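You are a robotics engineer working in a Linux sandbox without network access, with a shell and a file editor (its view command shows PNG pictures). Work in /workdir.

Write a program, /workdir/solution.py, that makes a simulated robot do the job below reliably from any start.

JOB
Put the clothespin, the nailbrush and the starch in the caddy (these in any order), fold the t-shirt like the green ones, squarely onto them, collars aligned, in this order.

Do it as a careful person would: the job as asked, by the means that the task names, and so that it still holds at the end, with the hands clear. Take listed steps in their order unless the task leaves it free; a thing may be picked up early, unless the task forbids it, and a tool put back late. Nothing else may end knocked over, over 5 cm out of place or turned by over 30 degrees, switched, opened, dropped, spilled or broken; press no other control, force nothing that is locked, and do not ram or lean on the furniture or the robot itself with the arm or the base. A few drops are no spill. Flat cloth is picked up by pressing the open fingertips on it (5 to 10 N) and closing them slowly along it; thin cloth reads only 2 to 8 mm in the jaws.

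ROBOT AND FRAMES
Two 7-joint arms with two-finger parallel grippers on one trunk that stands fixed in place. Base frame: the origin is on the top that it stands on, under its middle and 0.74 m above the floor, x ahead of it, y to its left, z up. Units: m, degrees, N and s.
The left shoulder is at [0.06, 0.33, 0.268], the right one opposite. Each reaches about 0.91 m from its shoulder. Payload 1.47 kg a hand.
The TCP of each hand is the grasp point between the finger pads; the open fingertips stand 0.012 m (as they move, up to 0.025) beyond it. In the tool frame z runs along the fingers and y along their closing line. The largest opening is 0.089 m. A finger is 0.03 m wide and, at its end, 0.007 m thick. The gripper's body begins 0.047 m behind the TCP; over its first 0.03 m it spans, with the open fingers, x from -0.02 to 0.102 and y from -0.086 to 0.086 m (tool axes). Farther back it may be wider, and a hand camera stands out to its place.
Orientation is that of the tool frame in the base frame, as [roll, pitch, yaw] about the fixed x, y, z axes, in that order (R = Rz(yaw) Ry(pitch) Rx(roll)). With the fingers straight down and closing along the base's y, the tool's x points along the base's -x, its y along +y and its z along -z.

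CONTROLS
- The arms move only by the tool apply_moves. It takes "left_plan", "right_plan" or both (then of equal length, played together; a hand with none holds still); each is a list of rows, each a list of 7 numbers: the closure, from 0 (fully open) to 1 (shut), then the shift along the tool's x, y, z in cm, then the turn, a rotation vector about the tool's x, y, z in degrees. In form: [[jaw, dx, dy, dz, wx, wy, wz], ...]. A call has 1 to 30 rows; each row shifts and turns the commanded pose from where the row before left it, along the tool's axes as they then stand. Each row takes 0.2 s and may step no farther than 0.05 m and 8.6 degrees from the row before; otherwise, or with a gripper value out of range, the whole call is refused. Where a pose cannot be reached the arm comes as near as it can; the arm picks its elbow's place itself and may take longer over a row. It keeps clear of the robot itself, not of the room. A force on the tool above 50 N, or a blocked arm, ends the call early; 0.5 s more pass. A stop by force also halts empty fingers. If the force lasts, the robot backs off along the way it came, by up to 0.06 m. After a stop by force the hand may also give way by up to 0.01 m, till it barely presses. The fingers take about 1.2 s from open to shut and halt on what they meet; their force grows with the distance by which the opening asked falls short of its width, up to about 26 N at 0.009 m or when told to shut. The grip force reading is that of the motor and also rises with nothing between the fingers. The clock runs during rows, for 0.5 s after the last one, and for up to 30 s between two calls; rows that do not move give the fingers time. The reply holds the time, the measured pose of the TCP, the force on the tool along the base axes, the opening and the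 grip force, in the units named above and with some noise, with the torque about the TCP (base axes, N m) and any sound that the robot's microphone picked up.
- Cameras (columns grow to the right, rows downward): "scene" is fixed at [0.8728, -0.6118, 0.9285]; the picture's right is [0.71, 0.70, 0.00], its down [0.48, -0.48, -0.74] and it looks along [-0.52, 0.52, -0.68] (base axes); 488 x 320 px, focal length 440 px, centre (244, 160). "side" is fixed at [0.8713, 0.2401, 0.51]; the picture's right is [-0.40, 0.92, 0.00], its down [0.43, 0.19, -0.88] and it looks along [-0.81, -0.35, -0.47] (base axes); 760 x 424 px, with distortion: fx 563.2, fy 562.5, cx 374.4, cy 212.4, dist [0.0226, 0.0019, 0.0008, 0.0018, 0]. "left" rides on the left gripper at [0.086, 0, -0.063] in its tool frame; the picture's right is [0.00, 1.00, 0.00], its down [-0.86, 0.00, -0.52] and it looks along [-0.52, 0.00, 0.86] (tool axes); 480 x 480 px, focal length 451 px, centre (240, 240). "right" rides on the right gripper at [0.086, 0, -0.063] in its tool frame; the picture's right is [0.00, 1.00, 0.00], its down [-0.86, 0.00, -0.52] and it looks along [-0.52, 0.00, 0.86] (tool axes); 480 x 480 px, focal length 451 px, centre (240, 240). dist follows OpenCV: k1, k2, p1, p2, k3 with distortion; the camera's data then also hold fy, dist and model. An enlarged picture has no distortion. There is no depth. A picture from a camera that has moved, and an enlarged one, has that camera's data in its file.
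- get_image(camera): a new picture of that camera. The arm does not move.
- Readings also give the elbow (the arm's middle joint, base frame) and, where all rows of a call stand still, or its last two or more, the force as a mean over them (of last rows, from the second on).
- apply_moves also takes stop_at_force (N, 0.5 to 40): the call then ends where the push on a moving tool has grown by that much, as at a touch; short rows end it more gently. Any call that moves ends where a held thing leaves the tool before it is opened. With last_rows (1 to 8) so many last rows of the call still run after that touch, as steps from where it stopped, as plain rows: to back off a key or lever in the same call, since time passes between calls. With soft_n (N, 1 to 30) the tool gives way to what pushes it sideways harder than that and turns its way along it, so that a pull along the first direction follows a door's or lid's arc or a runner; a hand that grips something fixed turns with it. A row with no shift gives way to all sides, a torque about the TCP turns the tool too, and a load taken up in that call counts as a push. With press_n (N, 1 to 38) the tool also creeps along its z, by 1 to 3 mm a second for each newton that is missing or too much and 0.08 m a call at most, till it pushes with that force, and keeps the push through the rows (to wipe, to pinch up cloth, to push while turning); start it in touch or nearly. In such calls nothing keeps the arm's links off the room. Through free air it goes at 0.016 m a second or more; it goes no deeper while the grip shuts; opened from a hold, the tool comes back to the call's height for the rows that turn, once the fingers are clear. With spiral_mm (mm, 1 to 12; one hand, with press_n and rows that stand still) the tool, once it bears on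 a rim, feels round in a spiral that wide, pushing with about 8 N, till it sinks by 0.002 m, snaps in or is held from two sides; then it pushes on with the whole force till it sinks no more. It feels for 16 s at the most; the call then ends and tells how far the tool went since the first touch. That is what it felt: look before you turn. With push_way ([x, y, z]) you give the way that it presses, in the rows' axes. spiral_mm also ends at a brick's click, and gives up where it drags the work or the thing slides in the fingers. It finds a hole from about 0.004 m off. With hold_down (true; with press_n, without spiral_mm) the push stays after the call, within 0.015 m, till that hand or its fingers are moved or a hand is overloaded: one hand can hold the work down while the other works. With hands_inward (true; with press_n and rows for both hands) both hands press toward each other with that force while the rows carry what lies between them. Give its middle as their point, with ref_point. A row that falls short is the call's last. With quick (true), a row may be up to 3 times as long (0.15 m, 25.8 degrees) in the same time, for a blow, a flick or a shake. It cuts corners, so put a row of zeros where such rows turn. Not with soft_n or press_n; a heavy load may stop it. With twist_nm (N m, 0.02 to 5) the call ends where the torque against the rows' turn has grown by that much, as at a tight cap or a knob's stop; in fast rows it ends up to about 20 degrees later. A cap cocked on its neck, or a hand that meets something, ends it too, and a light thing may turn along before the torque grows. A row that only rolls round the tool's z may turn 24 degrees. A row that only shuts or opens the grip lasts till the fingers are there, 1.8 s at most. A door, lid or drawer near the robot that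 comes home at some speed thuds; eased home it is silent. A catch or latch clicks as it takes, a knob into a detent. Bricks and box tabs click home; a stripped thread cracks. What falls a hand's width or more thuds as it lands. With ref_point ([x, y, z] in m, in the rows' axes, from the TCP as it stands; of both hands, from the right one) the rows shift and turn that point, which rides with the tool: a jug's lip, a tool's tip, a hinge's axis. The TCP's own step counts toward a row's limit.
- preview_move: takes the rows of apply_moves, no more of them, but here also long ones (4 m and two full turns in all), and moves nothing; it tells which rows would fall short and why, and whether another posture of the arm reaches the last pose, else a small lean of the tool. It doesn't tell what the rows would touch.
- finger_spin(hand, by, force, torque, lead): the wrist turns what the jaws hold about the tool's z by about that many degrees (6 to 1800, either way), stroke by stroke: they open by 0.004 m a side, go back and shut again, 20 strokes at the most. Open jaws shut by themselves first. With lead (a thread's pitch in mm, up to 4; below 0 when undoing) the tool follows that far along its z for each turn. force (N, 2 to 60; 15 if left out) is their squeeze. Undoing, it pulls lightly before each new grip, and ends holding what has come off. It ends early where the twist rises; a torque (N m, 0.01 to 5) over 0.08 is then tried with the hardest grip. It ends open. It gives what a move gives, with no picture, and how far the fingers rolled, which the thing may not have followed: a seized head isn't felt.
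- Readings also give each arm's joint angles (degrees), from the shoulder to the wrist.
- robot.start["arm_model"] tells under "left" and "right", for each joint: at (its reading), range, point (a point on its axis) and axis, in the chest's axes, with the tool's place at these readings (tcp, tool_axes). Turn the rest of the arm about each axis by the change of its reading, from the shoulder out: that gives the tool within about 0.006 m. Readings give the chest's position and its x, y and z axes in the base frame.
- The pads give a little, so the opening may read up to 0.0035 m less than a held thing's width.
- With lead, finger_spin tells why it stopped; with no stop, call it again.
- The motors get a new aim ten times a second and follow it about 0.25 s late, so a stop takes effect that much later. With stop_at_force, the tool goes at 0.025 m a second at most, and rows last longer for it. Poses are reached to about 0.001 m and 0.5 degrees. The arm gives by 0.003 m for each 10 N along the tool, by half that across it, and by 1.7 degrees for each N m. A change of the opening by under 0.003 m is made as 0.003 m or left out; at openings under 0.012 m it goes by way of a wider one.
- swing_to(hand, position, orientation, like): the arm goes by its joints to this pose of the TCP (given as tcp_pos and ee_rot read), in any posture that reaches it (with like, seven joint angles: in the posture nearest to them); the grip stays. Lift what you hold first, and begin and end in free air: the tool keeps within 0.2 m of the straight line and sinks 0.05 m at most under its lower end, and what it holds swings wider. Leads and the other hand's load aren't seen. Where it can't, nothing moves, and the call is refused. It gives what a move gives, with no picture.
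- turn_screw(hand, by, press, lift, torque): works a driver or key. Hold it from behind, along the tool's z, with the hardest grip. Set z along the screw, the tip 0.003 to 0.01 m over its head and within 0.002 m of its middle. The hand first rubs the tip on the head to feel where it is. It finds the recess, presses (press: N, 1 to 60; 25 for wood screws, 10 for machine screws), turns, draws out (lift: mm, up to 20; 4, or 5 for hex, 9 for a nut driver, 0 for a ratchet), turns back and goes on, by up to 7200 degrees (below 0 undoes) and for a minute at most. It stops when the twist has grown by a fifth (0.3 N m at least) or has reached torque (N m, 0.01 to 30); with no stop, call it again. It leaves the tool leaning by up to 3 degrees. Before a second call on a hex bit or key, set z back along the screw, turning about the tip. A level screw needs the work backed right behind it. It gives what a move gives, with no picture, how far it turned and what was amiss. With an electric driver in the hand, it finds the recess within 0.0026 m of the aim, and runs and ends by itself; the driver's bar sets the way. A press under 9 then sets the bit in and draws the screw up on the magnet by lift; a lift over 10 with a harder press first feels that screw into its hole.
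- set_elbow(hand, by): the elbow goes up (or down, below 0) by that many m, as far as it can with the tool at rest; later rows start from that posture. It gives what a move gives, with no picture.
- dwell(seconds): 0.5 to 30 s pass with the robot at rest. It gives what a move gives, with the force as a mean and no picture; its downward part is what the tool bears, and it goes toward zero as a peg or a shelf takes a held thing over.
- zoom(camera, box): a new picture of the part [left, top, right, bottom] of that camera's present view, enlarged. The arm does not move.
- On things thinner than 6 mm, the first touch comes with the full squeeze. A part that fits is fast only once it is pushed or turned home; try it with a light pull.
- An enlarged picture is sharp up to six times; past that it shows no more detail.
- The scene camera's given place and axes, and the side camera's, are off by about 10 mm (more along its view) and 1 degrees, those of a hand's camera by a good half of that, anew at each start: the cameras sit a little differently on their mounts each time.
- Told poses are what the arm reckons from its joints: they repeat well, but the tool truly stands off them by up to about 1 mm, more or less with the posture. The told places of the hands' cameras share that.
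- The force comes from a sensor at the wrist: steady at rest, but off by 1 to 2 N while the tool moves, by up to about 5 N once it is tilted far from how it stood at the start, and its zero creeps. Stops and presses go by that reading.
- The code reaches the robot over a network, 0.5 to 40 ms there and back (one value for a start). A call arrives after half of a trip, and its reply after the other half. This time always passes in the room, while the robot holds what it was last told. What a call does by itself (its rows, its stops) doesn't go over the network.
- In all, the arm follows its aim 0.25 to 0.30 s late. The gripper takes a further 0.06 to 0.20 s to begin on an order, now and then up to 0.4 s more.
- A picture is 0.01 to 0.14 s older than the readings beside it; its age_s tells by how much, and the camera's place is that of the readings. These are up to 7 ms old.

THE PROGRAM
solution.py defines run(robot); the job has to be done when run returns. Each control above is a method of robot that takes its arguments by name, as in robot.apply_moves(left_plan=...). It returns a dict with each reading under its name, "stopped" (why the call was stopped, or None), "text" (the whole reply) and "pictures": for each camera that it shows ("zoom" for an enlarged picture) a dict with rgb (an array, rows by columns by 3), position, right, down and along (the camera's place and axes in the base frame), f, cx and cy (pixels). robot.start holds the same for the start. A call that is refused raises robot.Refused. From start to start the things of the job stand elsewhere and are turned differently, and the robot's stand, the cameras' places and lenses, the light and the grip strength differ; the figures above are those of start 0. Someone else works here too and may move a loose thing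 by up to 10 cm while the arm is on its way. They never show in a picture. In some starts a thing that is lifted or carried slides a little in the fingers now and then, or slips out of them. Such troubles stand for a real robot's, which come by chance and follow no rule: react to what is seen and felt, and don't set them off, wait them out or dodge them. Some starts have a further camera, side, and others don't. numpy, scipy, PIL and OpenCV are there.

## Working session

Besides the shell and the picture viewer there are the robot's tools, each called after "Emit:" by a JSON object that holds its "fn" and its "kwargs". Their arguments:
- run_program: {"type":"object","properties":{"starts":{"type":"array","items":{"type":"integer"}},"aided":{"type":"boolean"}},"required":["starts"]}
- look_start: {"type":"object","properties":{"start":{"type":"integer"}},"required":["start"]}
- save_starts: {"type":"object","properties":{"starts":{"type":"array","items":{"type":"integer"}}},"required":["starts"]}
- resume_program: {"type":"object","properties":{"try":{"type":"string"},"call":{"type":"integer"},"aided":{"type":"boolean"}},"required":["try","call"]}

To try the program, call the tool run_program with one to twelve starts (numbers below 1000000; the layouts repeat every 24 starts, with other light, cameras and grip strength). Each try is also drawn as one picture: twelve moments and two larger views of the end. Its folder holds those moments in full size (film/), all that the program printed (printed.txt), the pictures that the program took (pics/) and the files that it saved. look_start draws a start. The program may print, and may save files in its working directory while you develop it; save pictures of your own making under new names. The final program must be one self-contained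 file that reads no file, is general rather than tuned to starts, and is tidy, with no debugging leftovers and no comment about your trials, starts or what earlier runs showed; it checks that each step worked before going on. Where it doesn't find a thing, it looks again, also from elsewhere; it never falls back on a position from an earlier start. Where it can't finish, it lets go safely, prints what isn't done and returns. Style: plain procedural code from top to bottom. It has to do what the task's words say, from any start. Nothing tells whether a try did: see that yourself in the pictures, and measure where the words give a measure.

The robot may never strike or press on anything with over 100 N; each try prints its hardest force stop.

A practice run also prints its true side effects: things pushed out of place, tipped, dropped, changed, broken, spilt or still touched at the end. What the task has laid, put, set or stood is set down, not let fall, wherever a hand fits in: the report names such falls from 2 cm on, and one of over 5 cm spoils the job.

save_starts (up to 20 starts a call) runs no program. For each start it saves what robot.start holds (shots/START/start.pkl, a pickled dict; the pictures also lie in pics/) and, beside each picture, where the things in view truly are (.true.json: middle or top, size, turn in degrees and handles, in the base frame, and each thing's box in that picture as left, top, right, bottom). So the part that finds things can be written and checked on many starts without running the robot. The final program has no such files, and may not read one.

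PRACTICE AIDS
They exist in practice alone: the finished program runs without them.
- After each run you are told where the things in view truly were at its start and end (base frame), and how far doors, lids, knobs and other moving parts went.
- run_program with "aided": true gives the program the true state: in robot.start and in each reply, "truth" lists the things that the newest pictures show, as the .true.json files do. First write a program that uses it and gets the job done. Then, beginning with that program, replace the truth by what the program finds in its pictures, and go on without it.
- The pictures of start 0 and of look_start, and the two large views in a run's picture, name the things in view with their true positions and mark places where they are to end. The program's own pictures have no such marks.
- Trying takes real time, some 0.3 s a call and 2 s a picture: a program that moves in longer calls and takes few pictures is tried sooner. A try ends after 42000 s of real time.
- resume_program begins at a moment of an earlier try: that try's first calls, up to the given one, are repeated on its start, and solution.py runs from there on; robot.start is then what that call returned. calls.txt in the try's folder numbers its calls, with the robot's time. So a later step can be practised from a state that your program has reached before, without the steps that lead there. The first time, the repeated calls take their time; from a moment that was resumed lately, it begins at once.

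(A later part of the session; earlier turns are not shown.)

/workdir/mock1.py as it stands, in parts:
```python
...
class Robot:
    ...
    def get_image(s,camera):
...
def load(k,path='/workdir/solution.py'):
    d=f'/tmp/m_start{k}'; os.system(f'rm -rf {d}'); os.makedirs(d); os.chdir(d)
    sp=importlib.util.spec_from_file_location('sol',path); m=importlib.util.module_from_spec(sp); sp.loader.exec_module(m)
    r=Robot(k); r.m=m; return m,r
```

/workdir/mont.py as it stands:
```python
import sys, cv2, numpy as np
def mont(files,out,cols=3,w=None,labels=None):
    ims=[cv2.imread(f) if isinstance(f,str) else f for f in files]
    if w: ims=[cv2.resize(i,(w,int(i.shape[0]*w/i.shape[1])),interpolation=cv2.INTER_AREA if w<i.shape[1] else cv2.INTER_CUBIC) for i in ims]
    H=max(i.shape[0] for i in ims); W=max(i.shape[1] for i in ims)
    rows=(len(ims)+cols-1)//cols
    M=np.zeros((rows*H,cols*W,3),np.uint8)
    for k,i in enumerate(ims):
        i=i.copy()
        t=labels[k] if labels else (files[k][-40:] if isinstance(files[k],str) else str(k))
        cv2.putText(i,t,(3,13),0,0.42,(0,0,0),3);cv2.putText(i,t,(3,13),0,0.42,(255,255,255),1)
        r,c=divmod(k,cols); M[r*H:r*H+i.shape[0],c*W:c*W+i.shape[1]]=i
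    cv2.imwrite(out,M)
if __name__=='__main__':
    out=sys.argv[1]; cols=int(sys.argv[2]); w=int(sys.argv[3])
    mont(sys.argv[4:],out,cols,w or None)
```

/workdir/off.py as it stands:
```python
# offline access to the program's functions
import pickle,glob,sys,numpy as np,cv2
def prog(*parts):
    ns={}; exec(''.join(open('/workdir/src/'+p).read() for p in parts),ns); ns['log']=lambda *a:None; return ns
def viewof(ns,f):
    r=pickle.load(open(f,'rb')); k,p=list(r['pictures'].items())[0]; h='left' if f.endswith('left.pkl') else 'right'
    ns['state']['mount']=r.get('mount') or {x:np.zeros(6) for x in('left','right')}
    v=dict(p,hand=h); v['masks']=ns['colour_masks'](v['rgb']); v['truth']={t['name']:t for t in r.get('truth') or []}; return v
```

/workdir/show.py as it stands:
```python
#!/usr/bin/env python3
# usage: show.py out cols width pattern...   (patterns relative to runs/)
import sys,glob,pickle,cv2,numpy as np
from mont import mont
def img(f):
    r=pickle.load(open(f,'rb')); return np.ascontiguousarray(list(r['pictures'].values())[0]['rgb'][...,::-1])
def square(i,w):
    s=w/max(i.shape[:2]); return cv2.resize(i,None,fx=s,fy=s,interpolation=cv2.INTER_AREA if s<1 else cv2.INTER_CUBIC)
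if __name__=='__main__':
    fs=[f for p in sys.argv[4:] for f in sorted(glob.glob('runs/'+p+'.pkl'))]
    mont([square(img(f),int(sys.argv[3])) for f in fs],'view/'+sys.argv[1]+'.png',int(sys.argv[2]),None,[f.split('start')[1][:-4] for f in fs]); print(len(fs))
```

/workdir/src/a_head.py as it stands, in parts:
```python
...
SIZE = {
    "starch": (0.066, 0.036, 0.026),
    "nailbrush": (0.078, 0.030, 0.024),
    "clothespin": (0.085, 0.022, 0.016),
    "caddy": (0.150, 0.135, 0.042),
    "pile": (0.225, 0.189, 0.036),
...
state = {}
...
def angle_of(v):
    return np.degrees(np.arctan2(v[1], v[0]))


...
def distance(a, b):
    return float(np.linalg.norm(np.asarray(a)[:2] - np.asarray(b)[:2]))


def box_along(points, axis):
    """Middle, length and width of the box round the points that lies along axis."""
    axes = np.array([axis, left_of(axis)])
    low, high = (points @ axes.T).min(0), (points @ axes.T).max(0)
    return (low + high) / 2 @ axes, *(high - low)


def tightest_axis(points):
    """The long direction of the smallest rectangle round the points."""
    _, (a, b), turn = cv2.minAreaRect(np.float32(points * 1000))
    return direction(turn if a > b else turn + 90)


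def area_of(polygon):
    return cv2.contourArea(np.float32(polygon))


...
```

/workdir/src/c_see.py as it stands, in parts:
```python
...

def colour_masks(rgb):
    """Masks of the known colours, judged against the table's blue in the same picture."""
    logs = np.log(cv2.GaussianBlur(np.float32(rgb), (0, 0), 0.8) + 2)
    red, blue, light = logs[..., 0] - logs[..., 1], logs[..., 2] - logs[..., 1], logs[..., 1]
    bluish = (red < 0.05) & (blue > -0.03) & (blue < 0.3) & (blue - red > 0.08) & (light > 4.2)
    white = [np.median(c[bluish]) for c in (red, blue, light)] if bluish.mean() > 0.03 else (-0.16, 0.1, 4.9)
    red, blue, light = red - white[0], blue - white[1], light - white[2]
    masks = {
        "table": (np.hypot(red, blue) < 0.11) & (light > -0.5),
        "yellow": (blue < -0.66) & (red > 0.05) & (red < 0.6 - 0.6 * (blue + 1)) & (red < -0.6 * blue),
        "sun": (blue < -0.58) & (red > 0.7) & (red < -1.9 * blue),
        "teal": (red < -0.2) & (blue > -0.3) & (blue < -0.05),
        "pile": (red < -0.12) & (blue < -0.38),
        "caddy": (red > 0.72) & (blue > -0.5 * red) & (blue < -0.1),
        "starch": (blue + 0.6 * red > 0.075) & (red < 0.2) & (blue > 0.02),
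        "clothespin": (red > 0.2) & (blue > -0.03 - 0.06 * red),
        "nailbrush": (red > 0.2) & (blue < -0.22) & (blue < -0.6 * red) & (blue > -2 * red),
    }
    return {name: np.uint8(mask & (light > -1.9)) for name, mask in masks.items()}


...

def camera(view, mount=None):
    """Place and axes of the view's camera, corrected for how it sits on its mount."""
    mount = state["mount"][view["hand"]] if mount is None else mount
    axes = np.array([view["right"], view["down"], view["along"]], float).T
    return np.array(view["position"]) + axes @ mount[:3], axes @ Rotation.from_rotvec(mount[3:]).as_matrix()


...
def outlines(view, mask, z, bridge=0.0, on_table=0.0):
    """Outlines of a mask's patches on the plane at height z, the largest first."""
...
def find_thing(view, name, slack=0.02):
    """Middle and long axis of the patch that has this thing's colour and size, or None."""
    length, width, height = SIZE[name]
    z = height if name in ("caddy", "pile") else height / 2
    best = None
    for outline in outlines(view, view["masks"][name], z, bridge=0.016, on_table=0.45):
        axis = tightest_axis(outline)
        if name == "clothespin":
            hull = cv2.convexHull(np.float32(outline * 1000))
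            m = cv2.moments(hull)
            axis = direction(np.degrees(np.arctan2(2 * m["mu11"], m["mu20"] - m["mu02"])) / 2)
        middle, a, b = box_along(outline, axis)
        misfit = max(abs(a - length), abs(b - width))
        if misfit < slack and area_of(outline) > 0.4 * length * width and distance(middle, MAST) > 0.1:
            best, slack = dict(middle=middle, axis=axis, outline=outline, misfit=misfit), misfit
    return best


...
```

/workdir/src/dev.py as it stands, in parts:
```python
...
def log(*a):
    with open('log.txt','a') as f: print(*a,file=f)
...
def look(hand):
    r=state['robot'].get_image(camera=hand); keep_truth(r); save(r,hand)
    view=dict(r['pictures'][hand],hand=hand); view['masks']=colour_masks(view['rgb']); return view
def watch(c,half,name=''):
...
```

View /workdir/view/a.png

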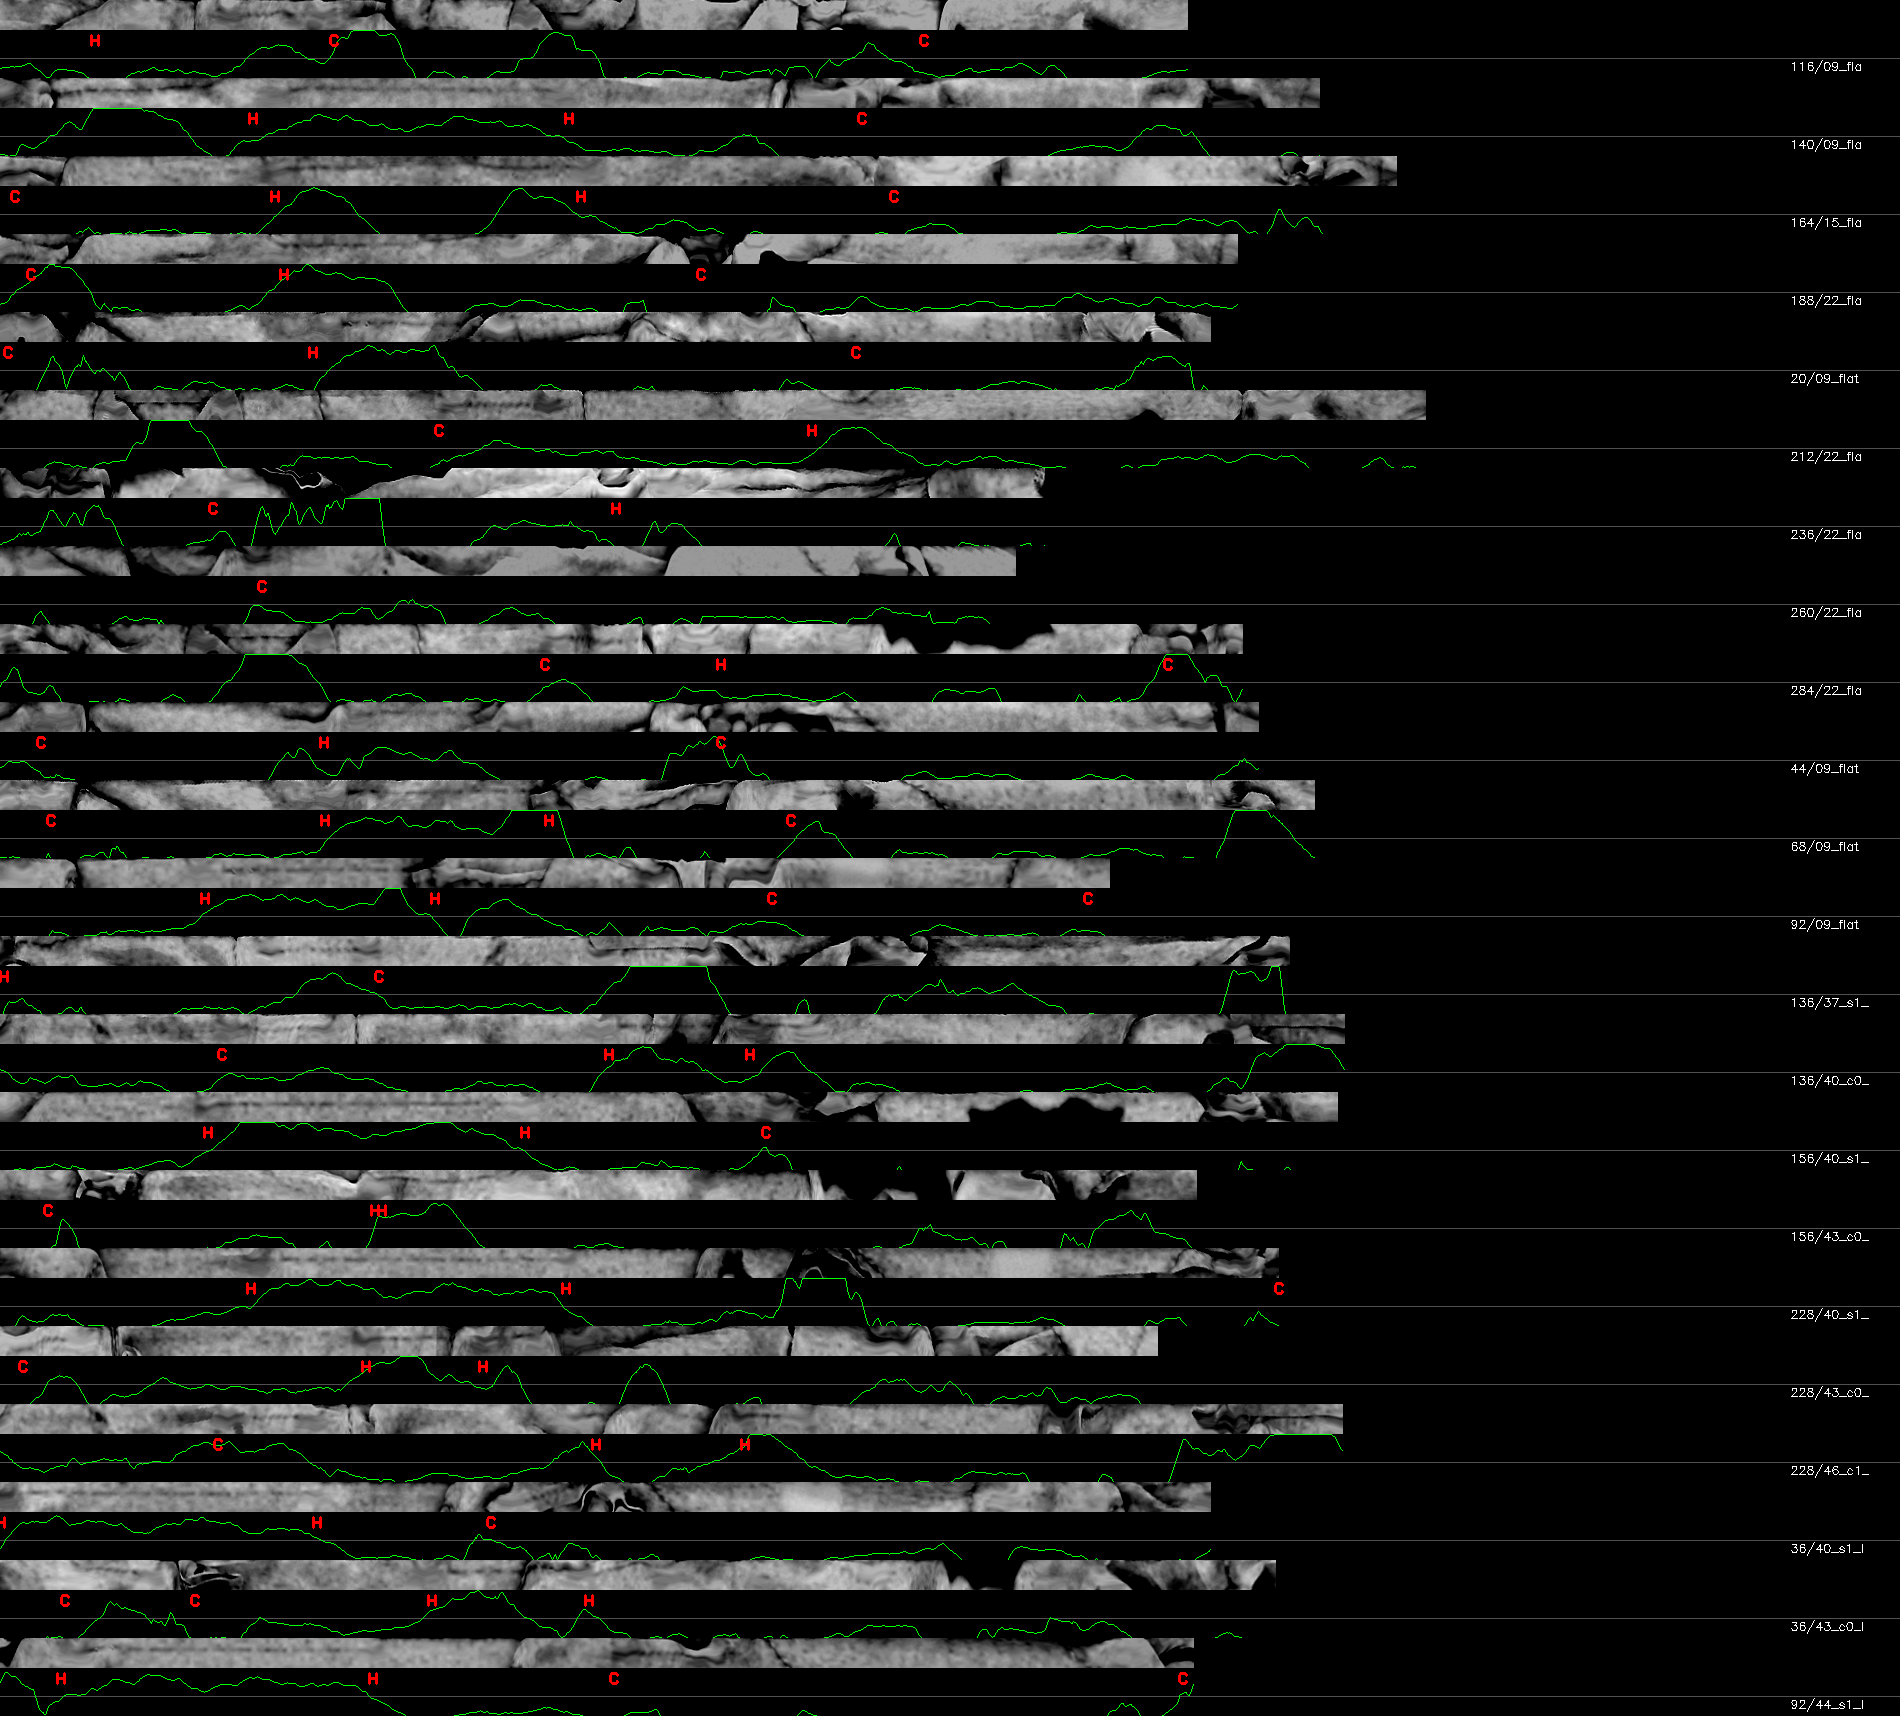

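```bash
cd /workdir
cat > /tmp/f.py <<'E'
import sys; sys.path.insert(0,'/workdir')
from off import *; from mont import mont
ns=prog('a_head.py','b_move.py','c_see.py'); globals().update(ns)
ims=[]
for f,n in [('36/18','clothespin'),('108/18','clothespin'),('20/24','starch'),('92/24','starch'),('188/01','pile'),('188/03','pile')]:
    f=glob.glob('runs/007_start'+f+'*')[0]; v=viewof(ns,f); im=np.ascontiguousarray(v['rgb'][...,::-1]); m=v['masks']
    print(f,[(np.round(box_along(o,tightest_axis(o))[1:],3),round(area_of(o),4)) for o in outlines(v,m[n],SIZE[n][2]/2,0.016)][:3],[len(outlines(v,m[n],0.01,0.016,t)) for t in (0,.2,.45)])
    ims+=[im,np.dstack([m['table']*120,m[n]*255,m['caddy']*120])]
mont(ims,'view/a.png',4,400)
E
python3 /tmp/f.py
```

```text
runs/007_start36/18_items_right.pkl [(array([0.154, 0.138]), 0.0026), (array([0.113, 0.051]), 0.0021), (array([0.15 , 0.029]), 0.0008)] [7, 4, 1]
runs/007_start108/18_items_right.pkl [(array([0.159, 0.144]), 0.0024), (array([0.035, 0.011]), 0.0001), (array([0.021, 0.014]), 0.0001)] [5, 3, 1]
runs/007_start20/24_items_right.pkl [(array([0.133, 0.062]), 0.005)] [1, 1, 1]
runs/007_start92/24_items_right.pkl [(array([0.098, 0.053]), 0.0044)] [1, 1, 1]
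runs/007_start188/01_survey_left.pkl [(array([0.223, 0.185]), 0.0365)] [1, 0, 0]
runs/007_start188/03_survey_left.pkl [] [0, 0, 0]
```

View /workdir/view/a.png

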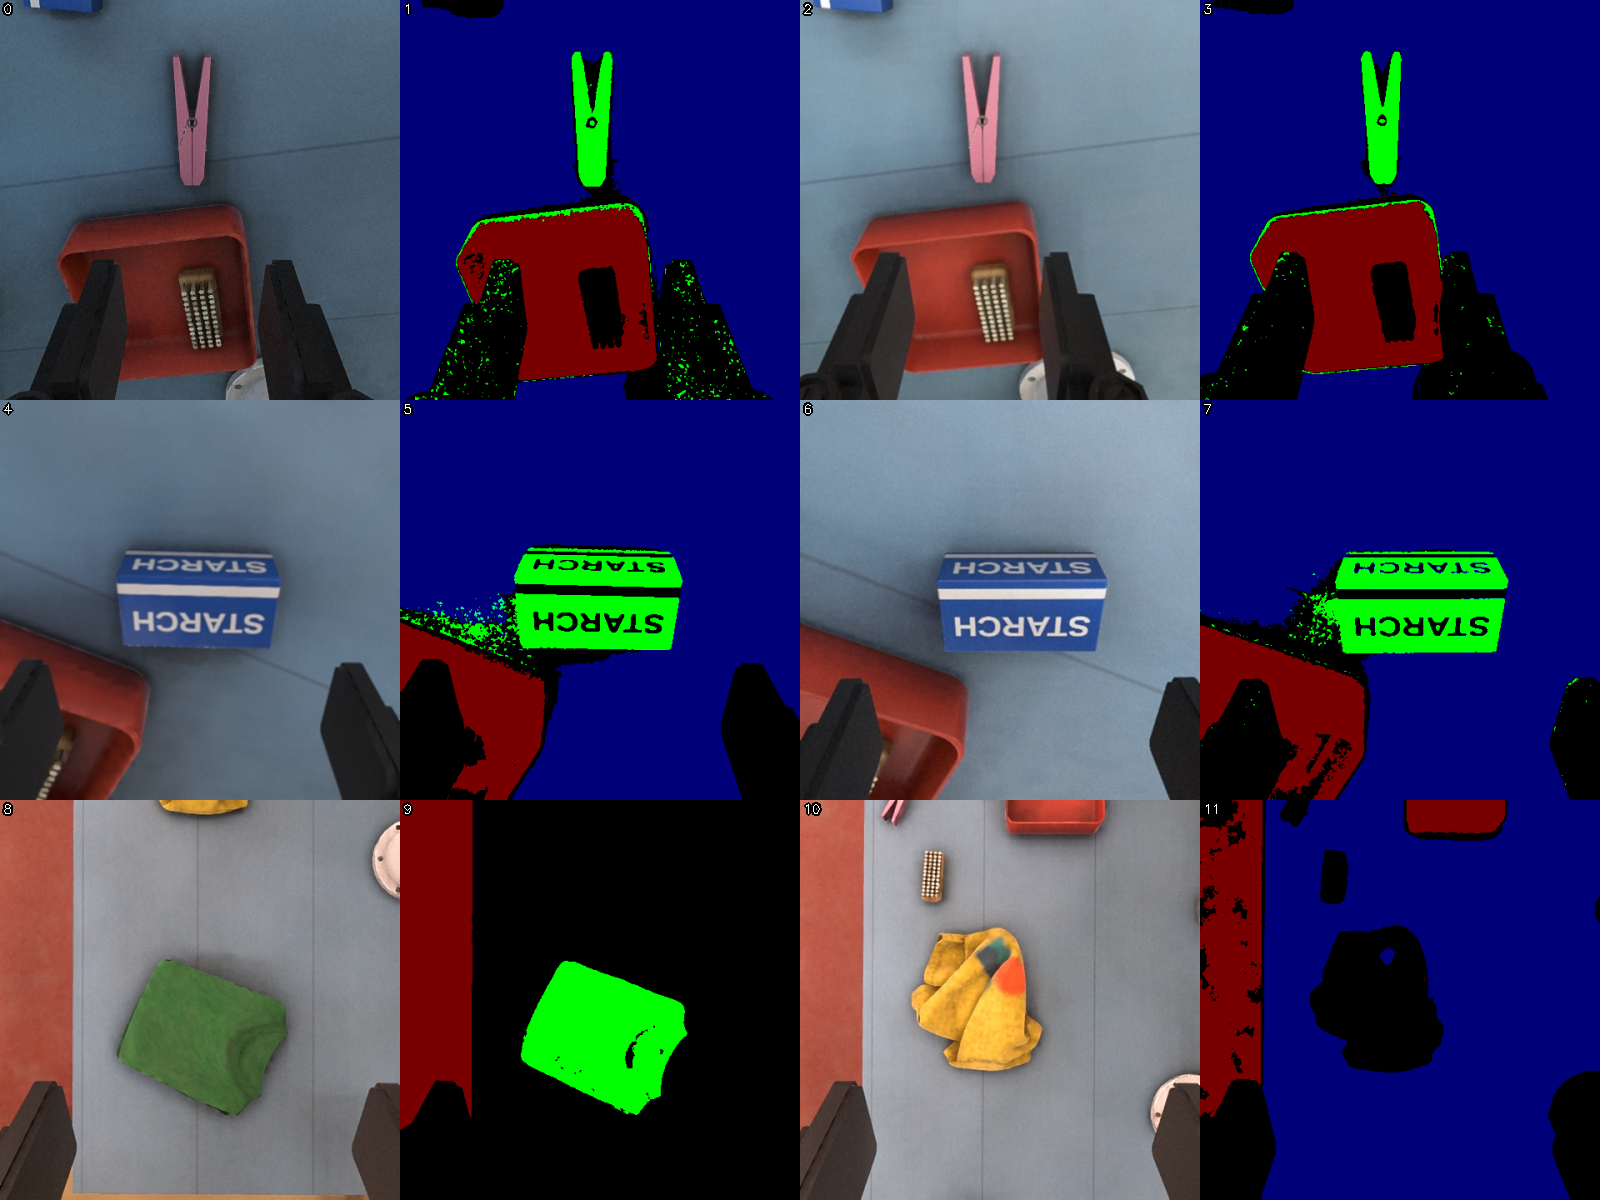

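```bash
cd /workdir && cat > /tmp/col.py <<'E'
import sys; sys.path.insert(0,'/workdir')
from off import *
ns=prog('a_head.py','b_move.py','c_see.py'); globals().update(ns)
def logs(rgb):
    l=np.log(cv2.GaussianBlur(np.float32(rgb),(0,0),0.8)+2); return l[...,0]-l[...,1],l[...,2]-l[...,1],l[...,1]
for st in (20,36,64,92,108,136,156,188,208,228,260,280):
  for h in('left','right'):
    out=[]
    for f in sorted(glob.glob(f'runs/007_start{st}/*_{h}.pkl'))[::3][:9]:
        p=list(pickle.load(open(f,'rb'))['pictures'].values())[0]; r,b,l=logs(p['rgb']); m=(abs(r+.1)<.35)&(b>-.2)&(b<.4)&(l>4)
        H,e1,e2=np.histogram2d(r[m],b[m],bins=30,range=((-.45,.3),(-.25,.5))); H=cv2.GaussianBlur(H,(0,0),1); i,j=np.unravel_index(H.argmax(),H.shape)
        out.append(f'{e1[i]+.012:.2f},{e2[j]+.012:.2f},{np.median(l[m]):.1f}')
    print(st,h[0],' '.join(out))
E
python3 /tmp/col.py
```

```text
20 l -0.16,0.11,4.7 -0.16,0.11,4.7
20 r -0.16,0.14,4.7 -0.16,0.14,4.7 -0.16,0.14,4.7 -0.14,0.11,4.6 -0.19,0.14,4.8 -0.16,0.14,4.7 -0.19,0.14,4.7 -0.16,0.14,4.8 -0.16,0.14,4.8
36 l -0.21,0.16,4.9 -0.21,0.16,4.8 -0.21,0.16,4.9 -0.21,0.16,4.9 -0.21,0.16,4.8
36 r -0.24,0.16,4.6 -0.26,0.16,4.6 -0.24,0.16,4.7 -0.19,0.11,4.5 -0.24,0.16,4.6 -0.24,0.16,4.6 -0.24,0.16,4.7 -0.24,0.16,4.6 -0.24,0.16,4.7
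64 l -0.21,0.16,5.0 -0.21,0.16,5.0 -0.21,0.16,5.0
64 r -0.16,0.11,5.0 -0.19,0.11,5.1 -0.16,0.11,5.0 -0.16,0.11,4.9 -0.16,0.11,4.9 -0.16,0.11,5.1 -0.19,0.14,5.1 -0.19,0.11,5.0 -0.16,0.11,5.0
92 l -0.21,0.14,4.9 -0.24,0.14,4.9 -0.21,0.14,4.9
92 r -0.16,0.11,5.0 -0.16,0.11,4.9 -0.14,0.11,5.1 -0.14,0.11,5.0 -0.14,0.11,5.1 -0.16,0.11,4.9 -0.14,0.11,5.0 -0.14,0.11,5.0 -0.16,0.11,5.0
108 l -0.14,0.06,4.8 -0.16,0.09,4.9 -0.14,0.06,4.9
108 r -0.16,0.09,5.0 -0.16,0.09,5.0 -0.16,0.09,5.0 -0.14,0.06,4.9 -0.16,0.09,5.0 -0.16,0.09,4.9 -0.16,0.09,5.0 -0.16,0.09,5.0 -0.16,0.09,5.1
136 l -0.19,0.11,5.0 -0.21,0.14,5.0 -0.21,0.14,4.9 -0.21,0.14,5.0 -0.19,0.11,5.0
136 r -0.16,0.11,5.1 -0.16,0.11,5.1 -0.16,0.11,5.0 -0.16,0.11,5.0 -0.16,0.11,5.0 -0.16,0.11,5.1 -0.16,0.11,4.8 -0.16,0.11,5.0 -0.16,0.11,5.1
156 l -0.21,0.16,4.7 -0.21,0.16,4.8 -0.21,0.16,4.7 -0.21,0.16,4.8
156 r -0.21,0.16,4.8 -0.21,0.16,4.9 -0.19,0.14,4.9 -0.14,0.11,4.6 -0.21,0.16,4.8 -0.21,0.16,4.9 -0.21,0.16,4.9 -0.21,0.16,4.9 -0.21,0.16,4.9
188 l -0.01,0.04,4.9 -0.01,0.04,5.0
188 r -0.14,0.11,5.0 -0.14,0.11,5.0
208 l -0.21,0.11,4.8 -0.21,0.11,4.9 -0.21,0.11,4.8
208 r -0.11,0.06,5.0 -0.14,0.06,4.9 -0.11,0.06,4.9 0.09,-0.04,4.6 -0.11,0.06,4.8 -0.11,0.06,4.9 -0.14,0.09,5.0
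228 l -0.14,0.09,4.9 -0.14,0.11,5.0 -0.14,0.11,4.8 -0.14,0.11,4.9 -0.14,0.09,4.7
228 r -0.11,0.11,5.1 -0.14,0.11,5.1 -0.11,0.11,5.2 -0.09,0.09,4.9 -0.11,0.11,5.1 -0.11,0.11,5.2 -0.11,0.11,5.1 -0.11,0.11,5.1 -0.11,0.11,5.1
260 l -0.14,0.06,5.0 -0.14,0.06,5.0
260 r -0.11,0.06,5.0 -0.11,0.06,5.0 -0.11,0.06,5.0 -0.09,0.06,5.0 -0.11,0.06,4.9 -0.11,0.06,5.0 -0.09,0.06,5.0
280 l -0.19,0.19,4.7 -0.19,0.19,4.8
280 r -0.16,0.16,4.9 -0.19,0.16,4.9 -0.16,0.16,4.9 -0.14,0.16,4.6 -0.14,0.14,4.8 -0.16,0.16,4.9 -0.19,0.16,4.9 -0.19,0.16,4.9
```

```bash
cd /workdir && python3 - <<'E'
p='src/c_see.py'; s=open(p).read()
a=s.index('def colour_masks'); b=s.index('def camera(')
s=s[:a]+'''def table_colour(hand, colours):
    """The table's colour as this camera renders it: the commonest nearly grey one in all its pictures."""
    some = colours[::12, ::12].reshape(-1, 3)
    some = some[(np.abs(some[:, :2] - (-0.1, 0.1)).max(1) < 0.3) & (some[:, 2] > 4.2)]
    seen = state["greys"][hand] = np.vstack([state["greys"][hand], some])
    counts, reds, blues = np.histogram2d(*seen[:, :2].T, bins=24, range=((-0.4, 0.2), (-0.2, 0.4)))
    red, blue = np.unravel_index(cv2.GaussianBlur(counts, (0, 0), 1).argmax(), counts.shape)
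    return np.median(seen[np.hypot(*(seen[:, :2] - (reds[red] + 0.012, blues[blue] + 0.012)).T) < 0.06], axis=0)


def colour_masks(hand, rgb):
    """Masks of the known colours, judged against the table's."""
    logs = np.log(cv2.GaussianBlur(np.float32(rgb), (0, 0), 0.8) + 2)
    colours = np.dstack([logs[..., 0] - logs[..., 1], logs[..., 2] - logs[..., 1], logs[..., 1]])
    red, blue, light = np.moveaxis(colours - table_colour(hand, colours), 2, 0)
    masks = {
        "table": (np.hypot(red, blue) < 0.11) & (light > -0.5),
        "yellow": (blue < -0.66) & (red > 0.05) & (red < 0.6 - 0.6 * (blue + 1)) & (red < -0.6 * blue),
        "sun": (blue < -0.58) & (red > 0.7) & (red < -1.9 * blue),
        "teal": (red < -0.2) & (blue > -0.3) & (blue < -0.05),
        "pile": (red < -0.12) & (blue < -0.38),
        "caddy": (red > 0.72) & (blue > -0.5 * red) & (blue < -0.1),
        "starch": (blue + 0.6 * red > 0.075) & (red < 0.2) & (blue > 0.14),
        "clothespin": (red > 0.25) & (blue > -0.03 - 0.06 * red) & (light > -1.1),
        "nailbrush": (red > 0.2) & (blue < -0.22) & (blue < -0.6 * red) & (blue > -2 * red),
    }
    return {name: np.uint8(mask & (light > -1.9)) for name, mask in masks.items()}


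def look(hand):
    view = dict(state["robot"].get_image(camera=hand)["pictures"][hand], hand=hand)
    view["masks"] = colour_masks(hand, view["rgb"])
    return view


'''+s[b:]
s=s.replace('''outlines(view, view["masks"][name], z, bridge=0.016, on_table=0.45):''','''outlines(view, view["masks"][name], z, 0.004 if name == "clothespin" else 0.016, on_table=0.3):''')
open(p,'w').write(s)
p='src/dev.py'; s=open(p).read(); s=s.replace("colour_masks(view['rgb'])","colour_masks(hand,view['rgb'])"); open(p,'w').write(s)
p='off.py'; s=open(p).read(); s=s.replace("    v=dict(p,hand=h); v['masks']=ns['colour_masks'](v['rgb'])","""    d=f.rsplit('/',1)[0]
    if ns.get('dir')!=d: ns['dir']=d; ns['state']['greys']={x:np.zeros((0,3)) for x in('left','right')}
    v=dict(p,hand=h); v['masks']=ns['colour_masks'](h,v['rgb'])"""); s=s.replace("h='left' if f.endswith('left.pkl') else 'right'","h=k if k in('left','right') else 'left' if f.endswith('left.pkl') else 'right'"); open(p,'w').write(s)
E
cat > titems.py <<'E'
# regression test of find_thing on saved pictures
import sys
from off import *
ns=prog('a_head.py','b_move.py','c_see.py'); globals().update(ns)
res={}
for f in sorted(sum((glob.glob(p) for p in sys.argv[1:]),[])):
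    v=viewof(ns,f); T=v['truth']
    if 'caddy' in T: cad=T['caddy']['centre']
    for n in('starch','clothespin','nailbrush','caddy','pile'):
        t=T.get(n if n!='pile' else 'folded green t-shirt'); close=v['position'][2]<0.33
        got=find_thing(v,n,0.028 if close else 0.016 if n!='pile' else 0.02); key=(n,'close' if close else 'far')
        if t is None:
            if got and n not in('pile','caddy'): print('FALSE',f[5:],n,got['middle'].round(2))
            continue
        pl,ax=camera(v); d=(np.array(t['centre'])-pl)@ax; px=d[:2]/d[2]*451+240; r=SIZE[n][0]/2/d[2]*451
        if px.min()<r or px.max()>480-r or (px[1]+r>310 and abs(px[0]-240)+r>130) or t['centre'][2]>0.035: continue
        if n in SIZE and n not in('caddy','pile') and t['centre'][2]>SIZE[n][2]/2+0.002: continue
        if close and n in('caddy','pile') or (close and abs(px[0]-240)>70): continue
        e=None if got is None else (distance(got['middle'],t['centre'])*1000,abs((angle_of(got['axis'])-t['yaw']+45)%90-45))
        res.setdefault(key,[]).append(e)
        if e is None or e[0]>9 or e[1]>8: print('BAD',f[5:],n,e and np.round(e),round(v['position'][2],2))
for k,v in sorted(res.items()):
    g=np.array([e for e in v if e]); print(k,len(g),'/',len(v),'median',np.median(g,0).round(1),'max',g.max(0).round(1))
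E
python3 titems.py 'runs/007*/*_survey_*.pkl' 'runs/007*/*_items_*.pkl' 'runs/00[45]*/[LR][0-3].pkl' 2>&1 | tail -70
```

```text
BAD 007_start208/06_survey_right.pkl starch None 0.35
BAD 007_start208/06_survey_right.pkl nailbrush [13.  1.] 0.35
BAD 007_start208/08_survey_right.pkl starch [12.  0.] 0.35
BAD 007_start208/08_survey_right.pkl caddy None 0.35
BAD 007_start208/09_survey_left.pkl starch None 0.35
BAD 007_start208/09_survey_left.pkl nailbrush [12.  1.] 0.35
BAD 007_start208/10_survey_right.pkl starch [11.  0.] 0.35
BAD 007_start228/02_survey_right.pkl starch None 0.58
BAD 007_start228/03_survey_left.pkl nailbrush [10.  0.] 0.6
BAD 007_start228/08_survey_right.pkl caddy None 0.35
BAD 007_start228/11_items_right.pkl starch None 0.58
BAD 007_start228/12_items_right.pkl starch None 0.58
BAD 007_start228/16_items_right.pkl starch None 0.58
BAD 007_start228/17_items_right.pkl starch None 0.58
BAD 007_start228/19_items_right.pkl starch None 0.58
BAD 007_start228/20_items_right.pkl starch None 0.58
BAD 007_start228/22_items_right.pkl starch None 0.58
BAD 007_start228/23_items_right.pkl starch None 0.58
BAD 007_start228/25_items_right.pkl starch None 0.58
BAD 007_start228/26_items_right.pkl starch None 0.58
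BAD 007_start228/28_items_right.pkl starch None 0.58
BAD 007_start228/29_items_right.pkl starch None 0.58
BAD 007_start260/02_survey_right.pkl starch None 0.58
BAD 007_start260/08_survey_right.pkl caddy [13.  0.] 0.35
BAD 007_start260/10_survey_right.pkl starch None 0.35
BAD 007_start260/11_items_right.pkl starch None 0.58
BAD 007_start260/12_items_right.pkl starch None 0.58
BAD 007_start260/16_items_right.pkl starch None 0.58
BAD 007_start260/17_items_right.pkl starch None 0.58
BAD 007_start260/21_items_right.pkl starch None 0.58
BAD 007_start260/22_items_right.pkl starch None 0.58
BAD 007_start280/06_survey_right.pkl nailbrush [9. 0.] 0.35
BAD 007_start280/08_survey_right.pkl caddy None 0.35
BAD 007_start280/09_survey_left.pkl starch None 0.35
BAD 007_start36/02_survey_right.pkl clothespin [10.  0.] 0.58
BAD 007_start36/03_survey_left.pkl nailbrush [13.  1.] 0.6
BAD 007_start36/06_survey_right.pkl starch None 0.35
BAD 007_start36/08_survey_right.pkl caddy None 0.35
BAD 007_start64/02_survey_right.pkl nailbrush [12.  0.] 0.58
BAD 007_start64/03_survey_left.pkl nailbrush [10.  0.] 0.6
BAD 007_start64/04_survey_right.pkl clothespin [11.  0.] 0.58
BAD 007_start64/08_survey_right.pkl starch [10.  0.] 0.35
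BAD 007_start64/08_survey_right.pkl caddy None 0.35
BAD 007_start64/09_survey_left.pkl starch None 0.35
BAD 007_start64/10_survey_right.pkl starch [10.  0.] 0.35
BAD 007_start92/02_survey_right.pkl starch None 0.58
BAD 007_start92/08_survey_right.pkl caddy [15.  0.] 0.35
BAD 007_start92/09_survey_left.pkl nailbrush [14.  0.] 0.35
BAD 007_start92/10_survey_right.pkl starch None 0.35
BAD 007_start92/11_items_right.pkl starch None 0.58
BAD 007_start92/12_items_right.pkl starch None 0.58
BAD 007_start92/16_items_right.pkl starch None 0.58
BAD 007_start92/17_items_right.pkl starch None 0.58
BAD 007_start92/21_items_right.pkl starch None 0.58
BAD 007_start92/22_items_right.pkl starch None 0.58
BAD 007_start92/25_items_right.pkl starch None 0.58
BAD 007_start92/26_items_right.pkl starch None 0.58
BAD 007_start92/29_items_right.pkl starch None 0.58
BAD 007_start92/30_items_right.pkl starch None 0.58
BAD 007_start92/33_items_right.pkl starch None 0.58
BAD 007_start92/34_items_right.pkl starch None 0.58
BAD 007_start92/37_items_right.pkl starch None 0.58
('caddy', 'far') 10 / 18 median [10.3  0.2] max [30.7  1. ]
('clothespin', 'close') 22 / 22 median [2.5 0.3] max [5.4 0.5]
('clothespin', 'far') 160 / 160 median [2.9 0.3] max [18.5  2.5]
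('nailbrush', 'close') 22 / 22 median [1.2 0.3] max [3.6 0.7]
('nailbrush', 'far') 128 / 129 median [5.6 0.5] max [15.7  5.1]
('pile', 'far') 4 / 4 median [6.8 2.3] max [10.5  2.4]
('starch', 'close') 41 / 41 median [3.1 0.5] max [7.  1.6]
('starch', 'far') 158 / 221 median [2.5 0.4] max [20.3  2.1]
```

```bash
cd /workdir; ls; wc -l src/*; cat build.sh
```

```text
build.sh
cal.py
kin.py
layouts.pkl
layouts.py
lib0.py
lib1.py
lib2.py
mock0.py
mock1.py
mont.py
off.py
pics
rect.py
runs
shots
show.py
solution.py
src
start0
tab.py
titems.py
view
   73 src/a_head.py
  125 src/b_move.py
  154 src/c_see.py
  122 src/d_items.py
   27 src/dev.py
  190 src/x007.py
  691 total
#!/bin/bash
# usage: build.sh out part...
out=$1; shift; (cd /workdir/src; cat "$@") > /workdir/$out
```

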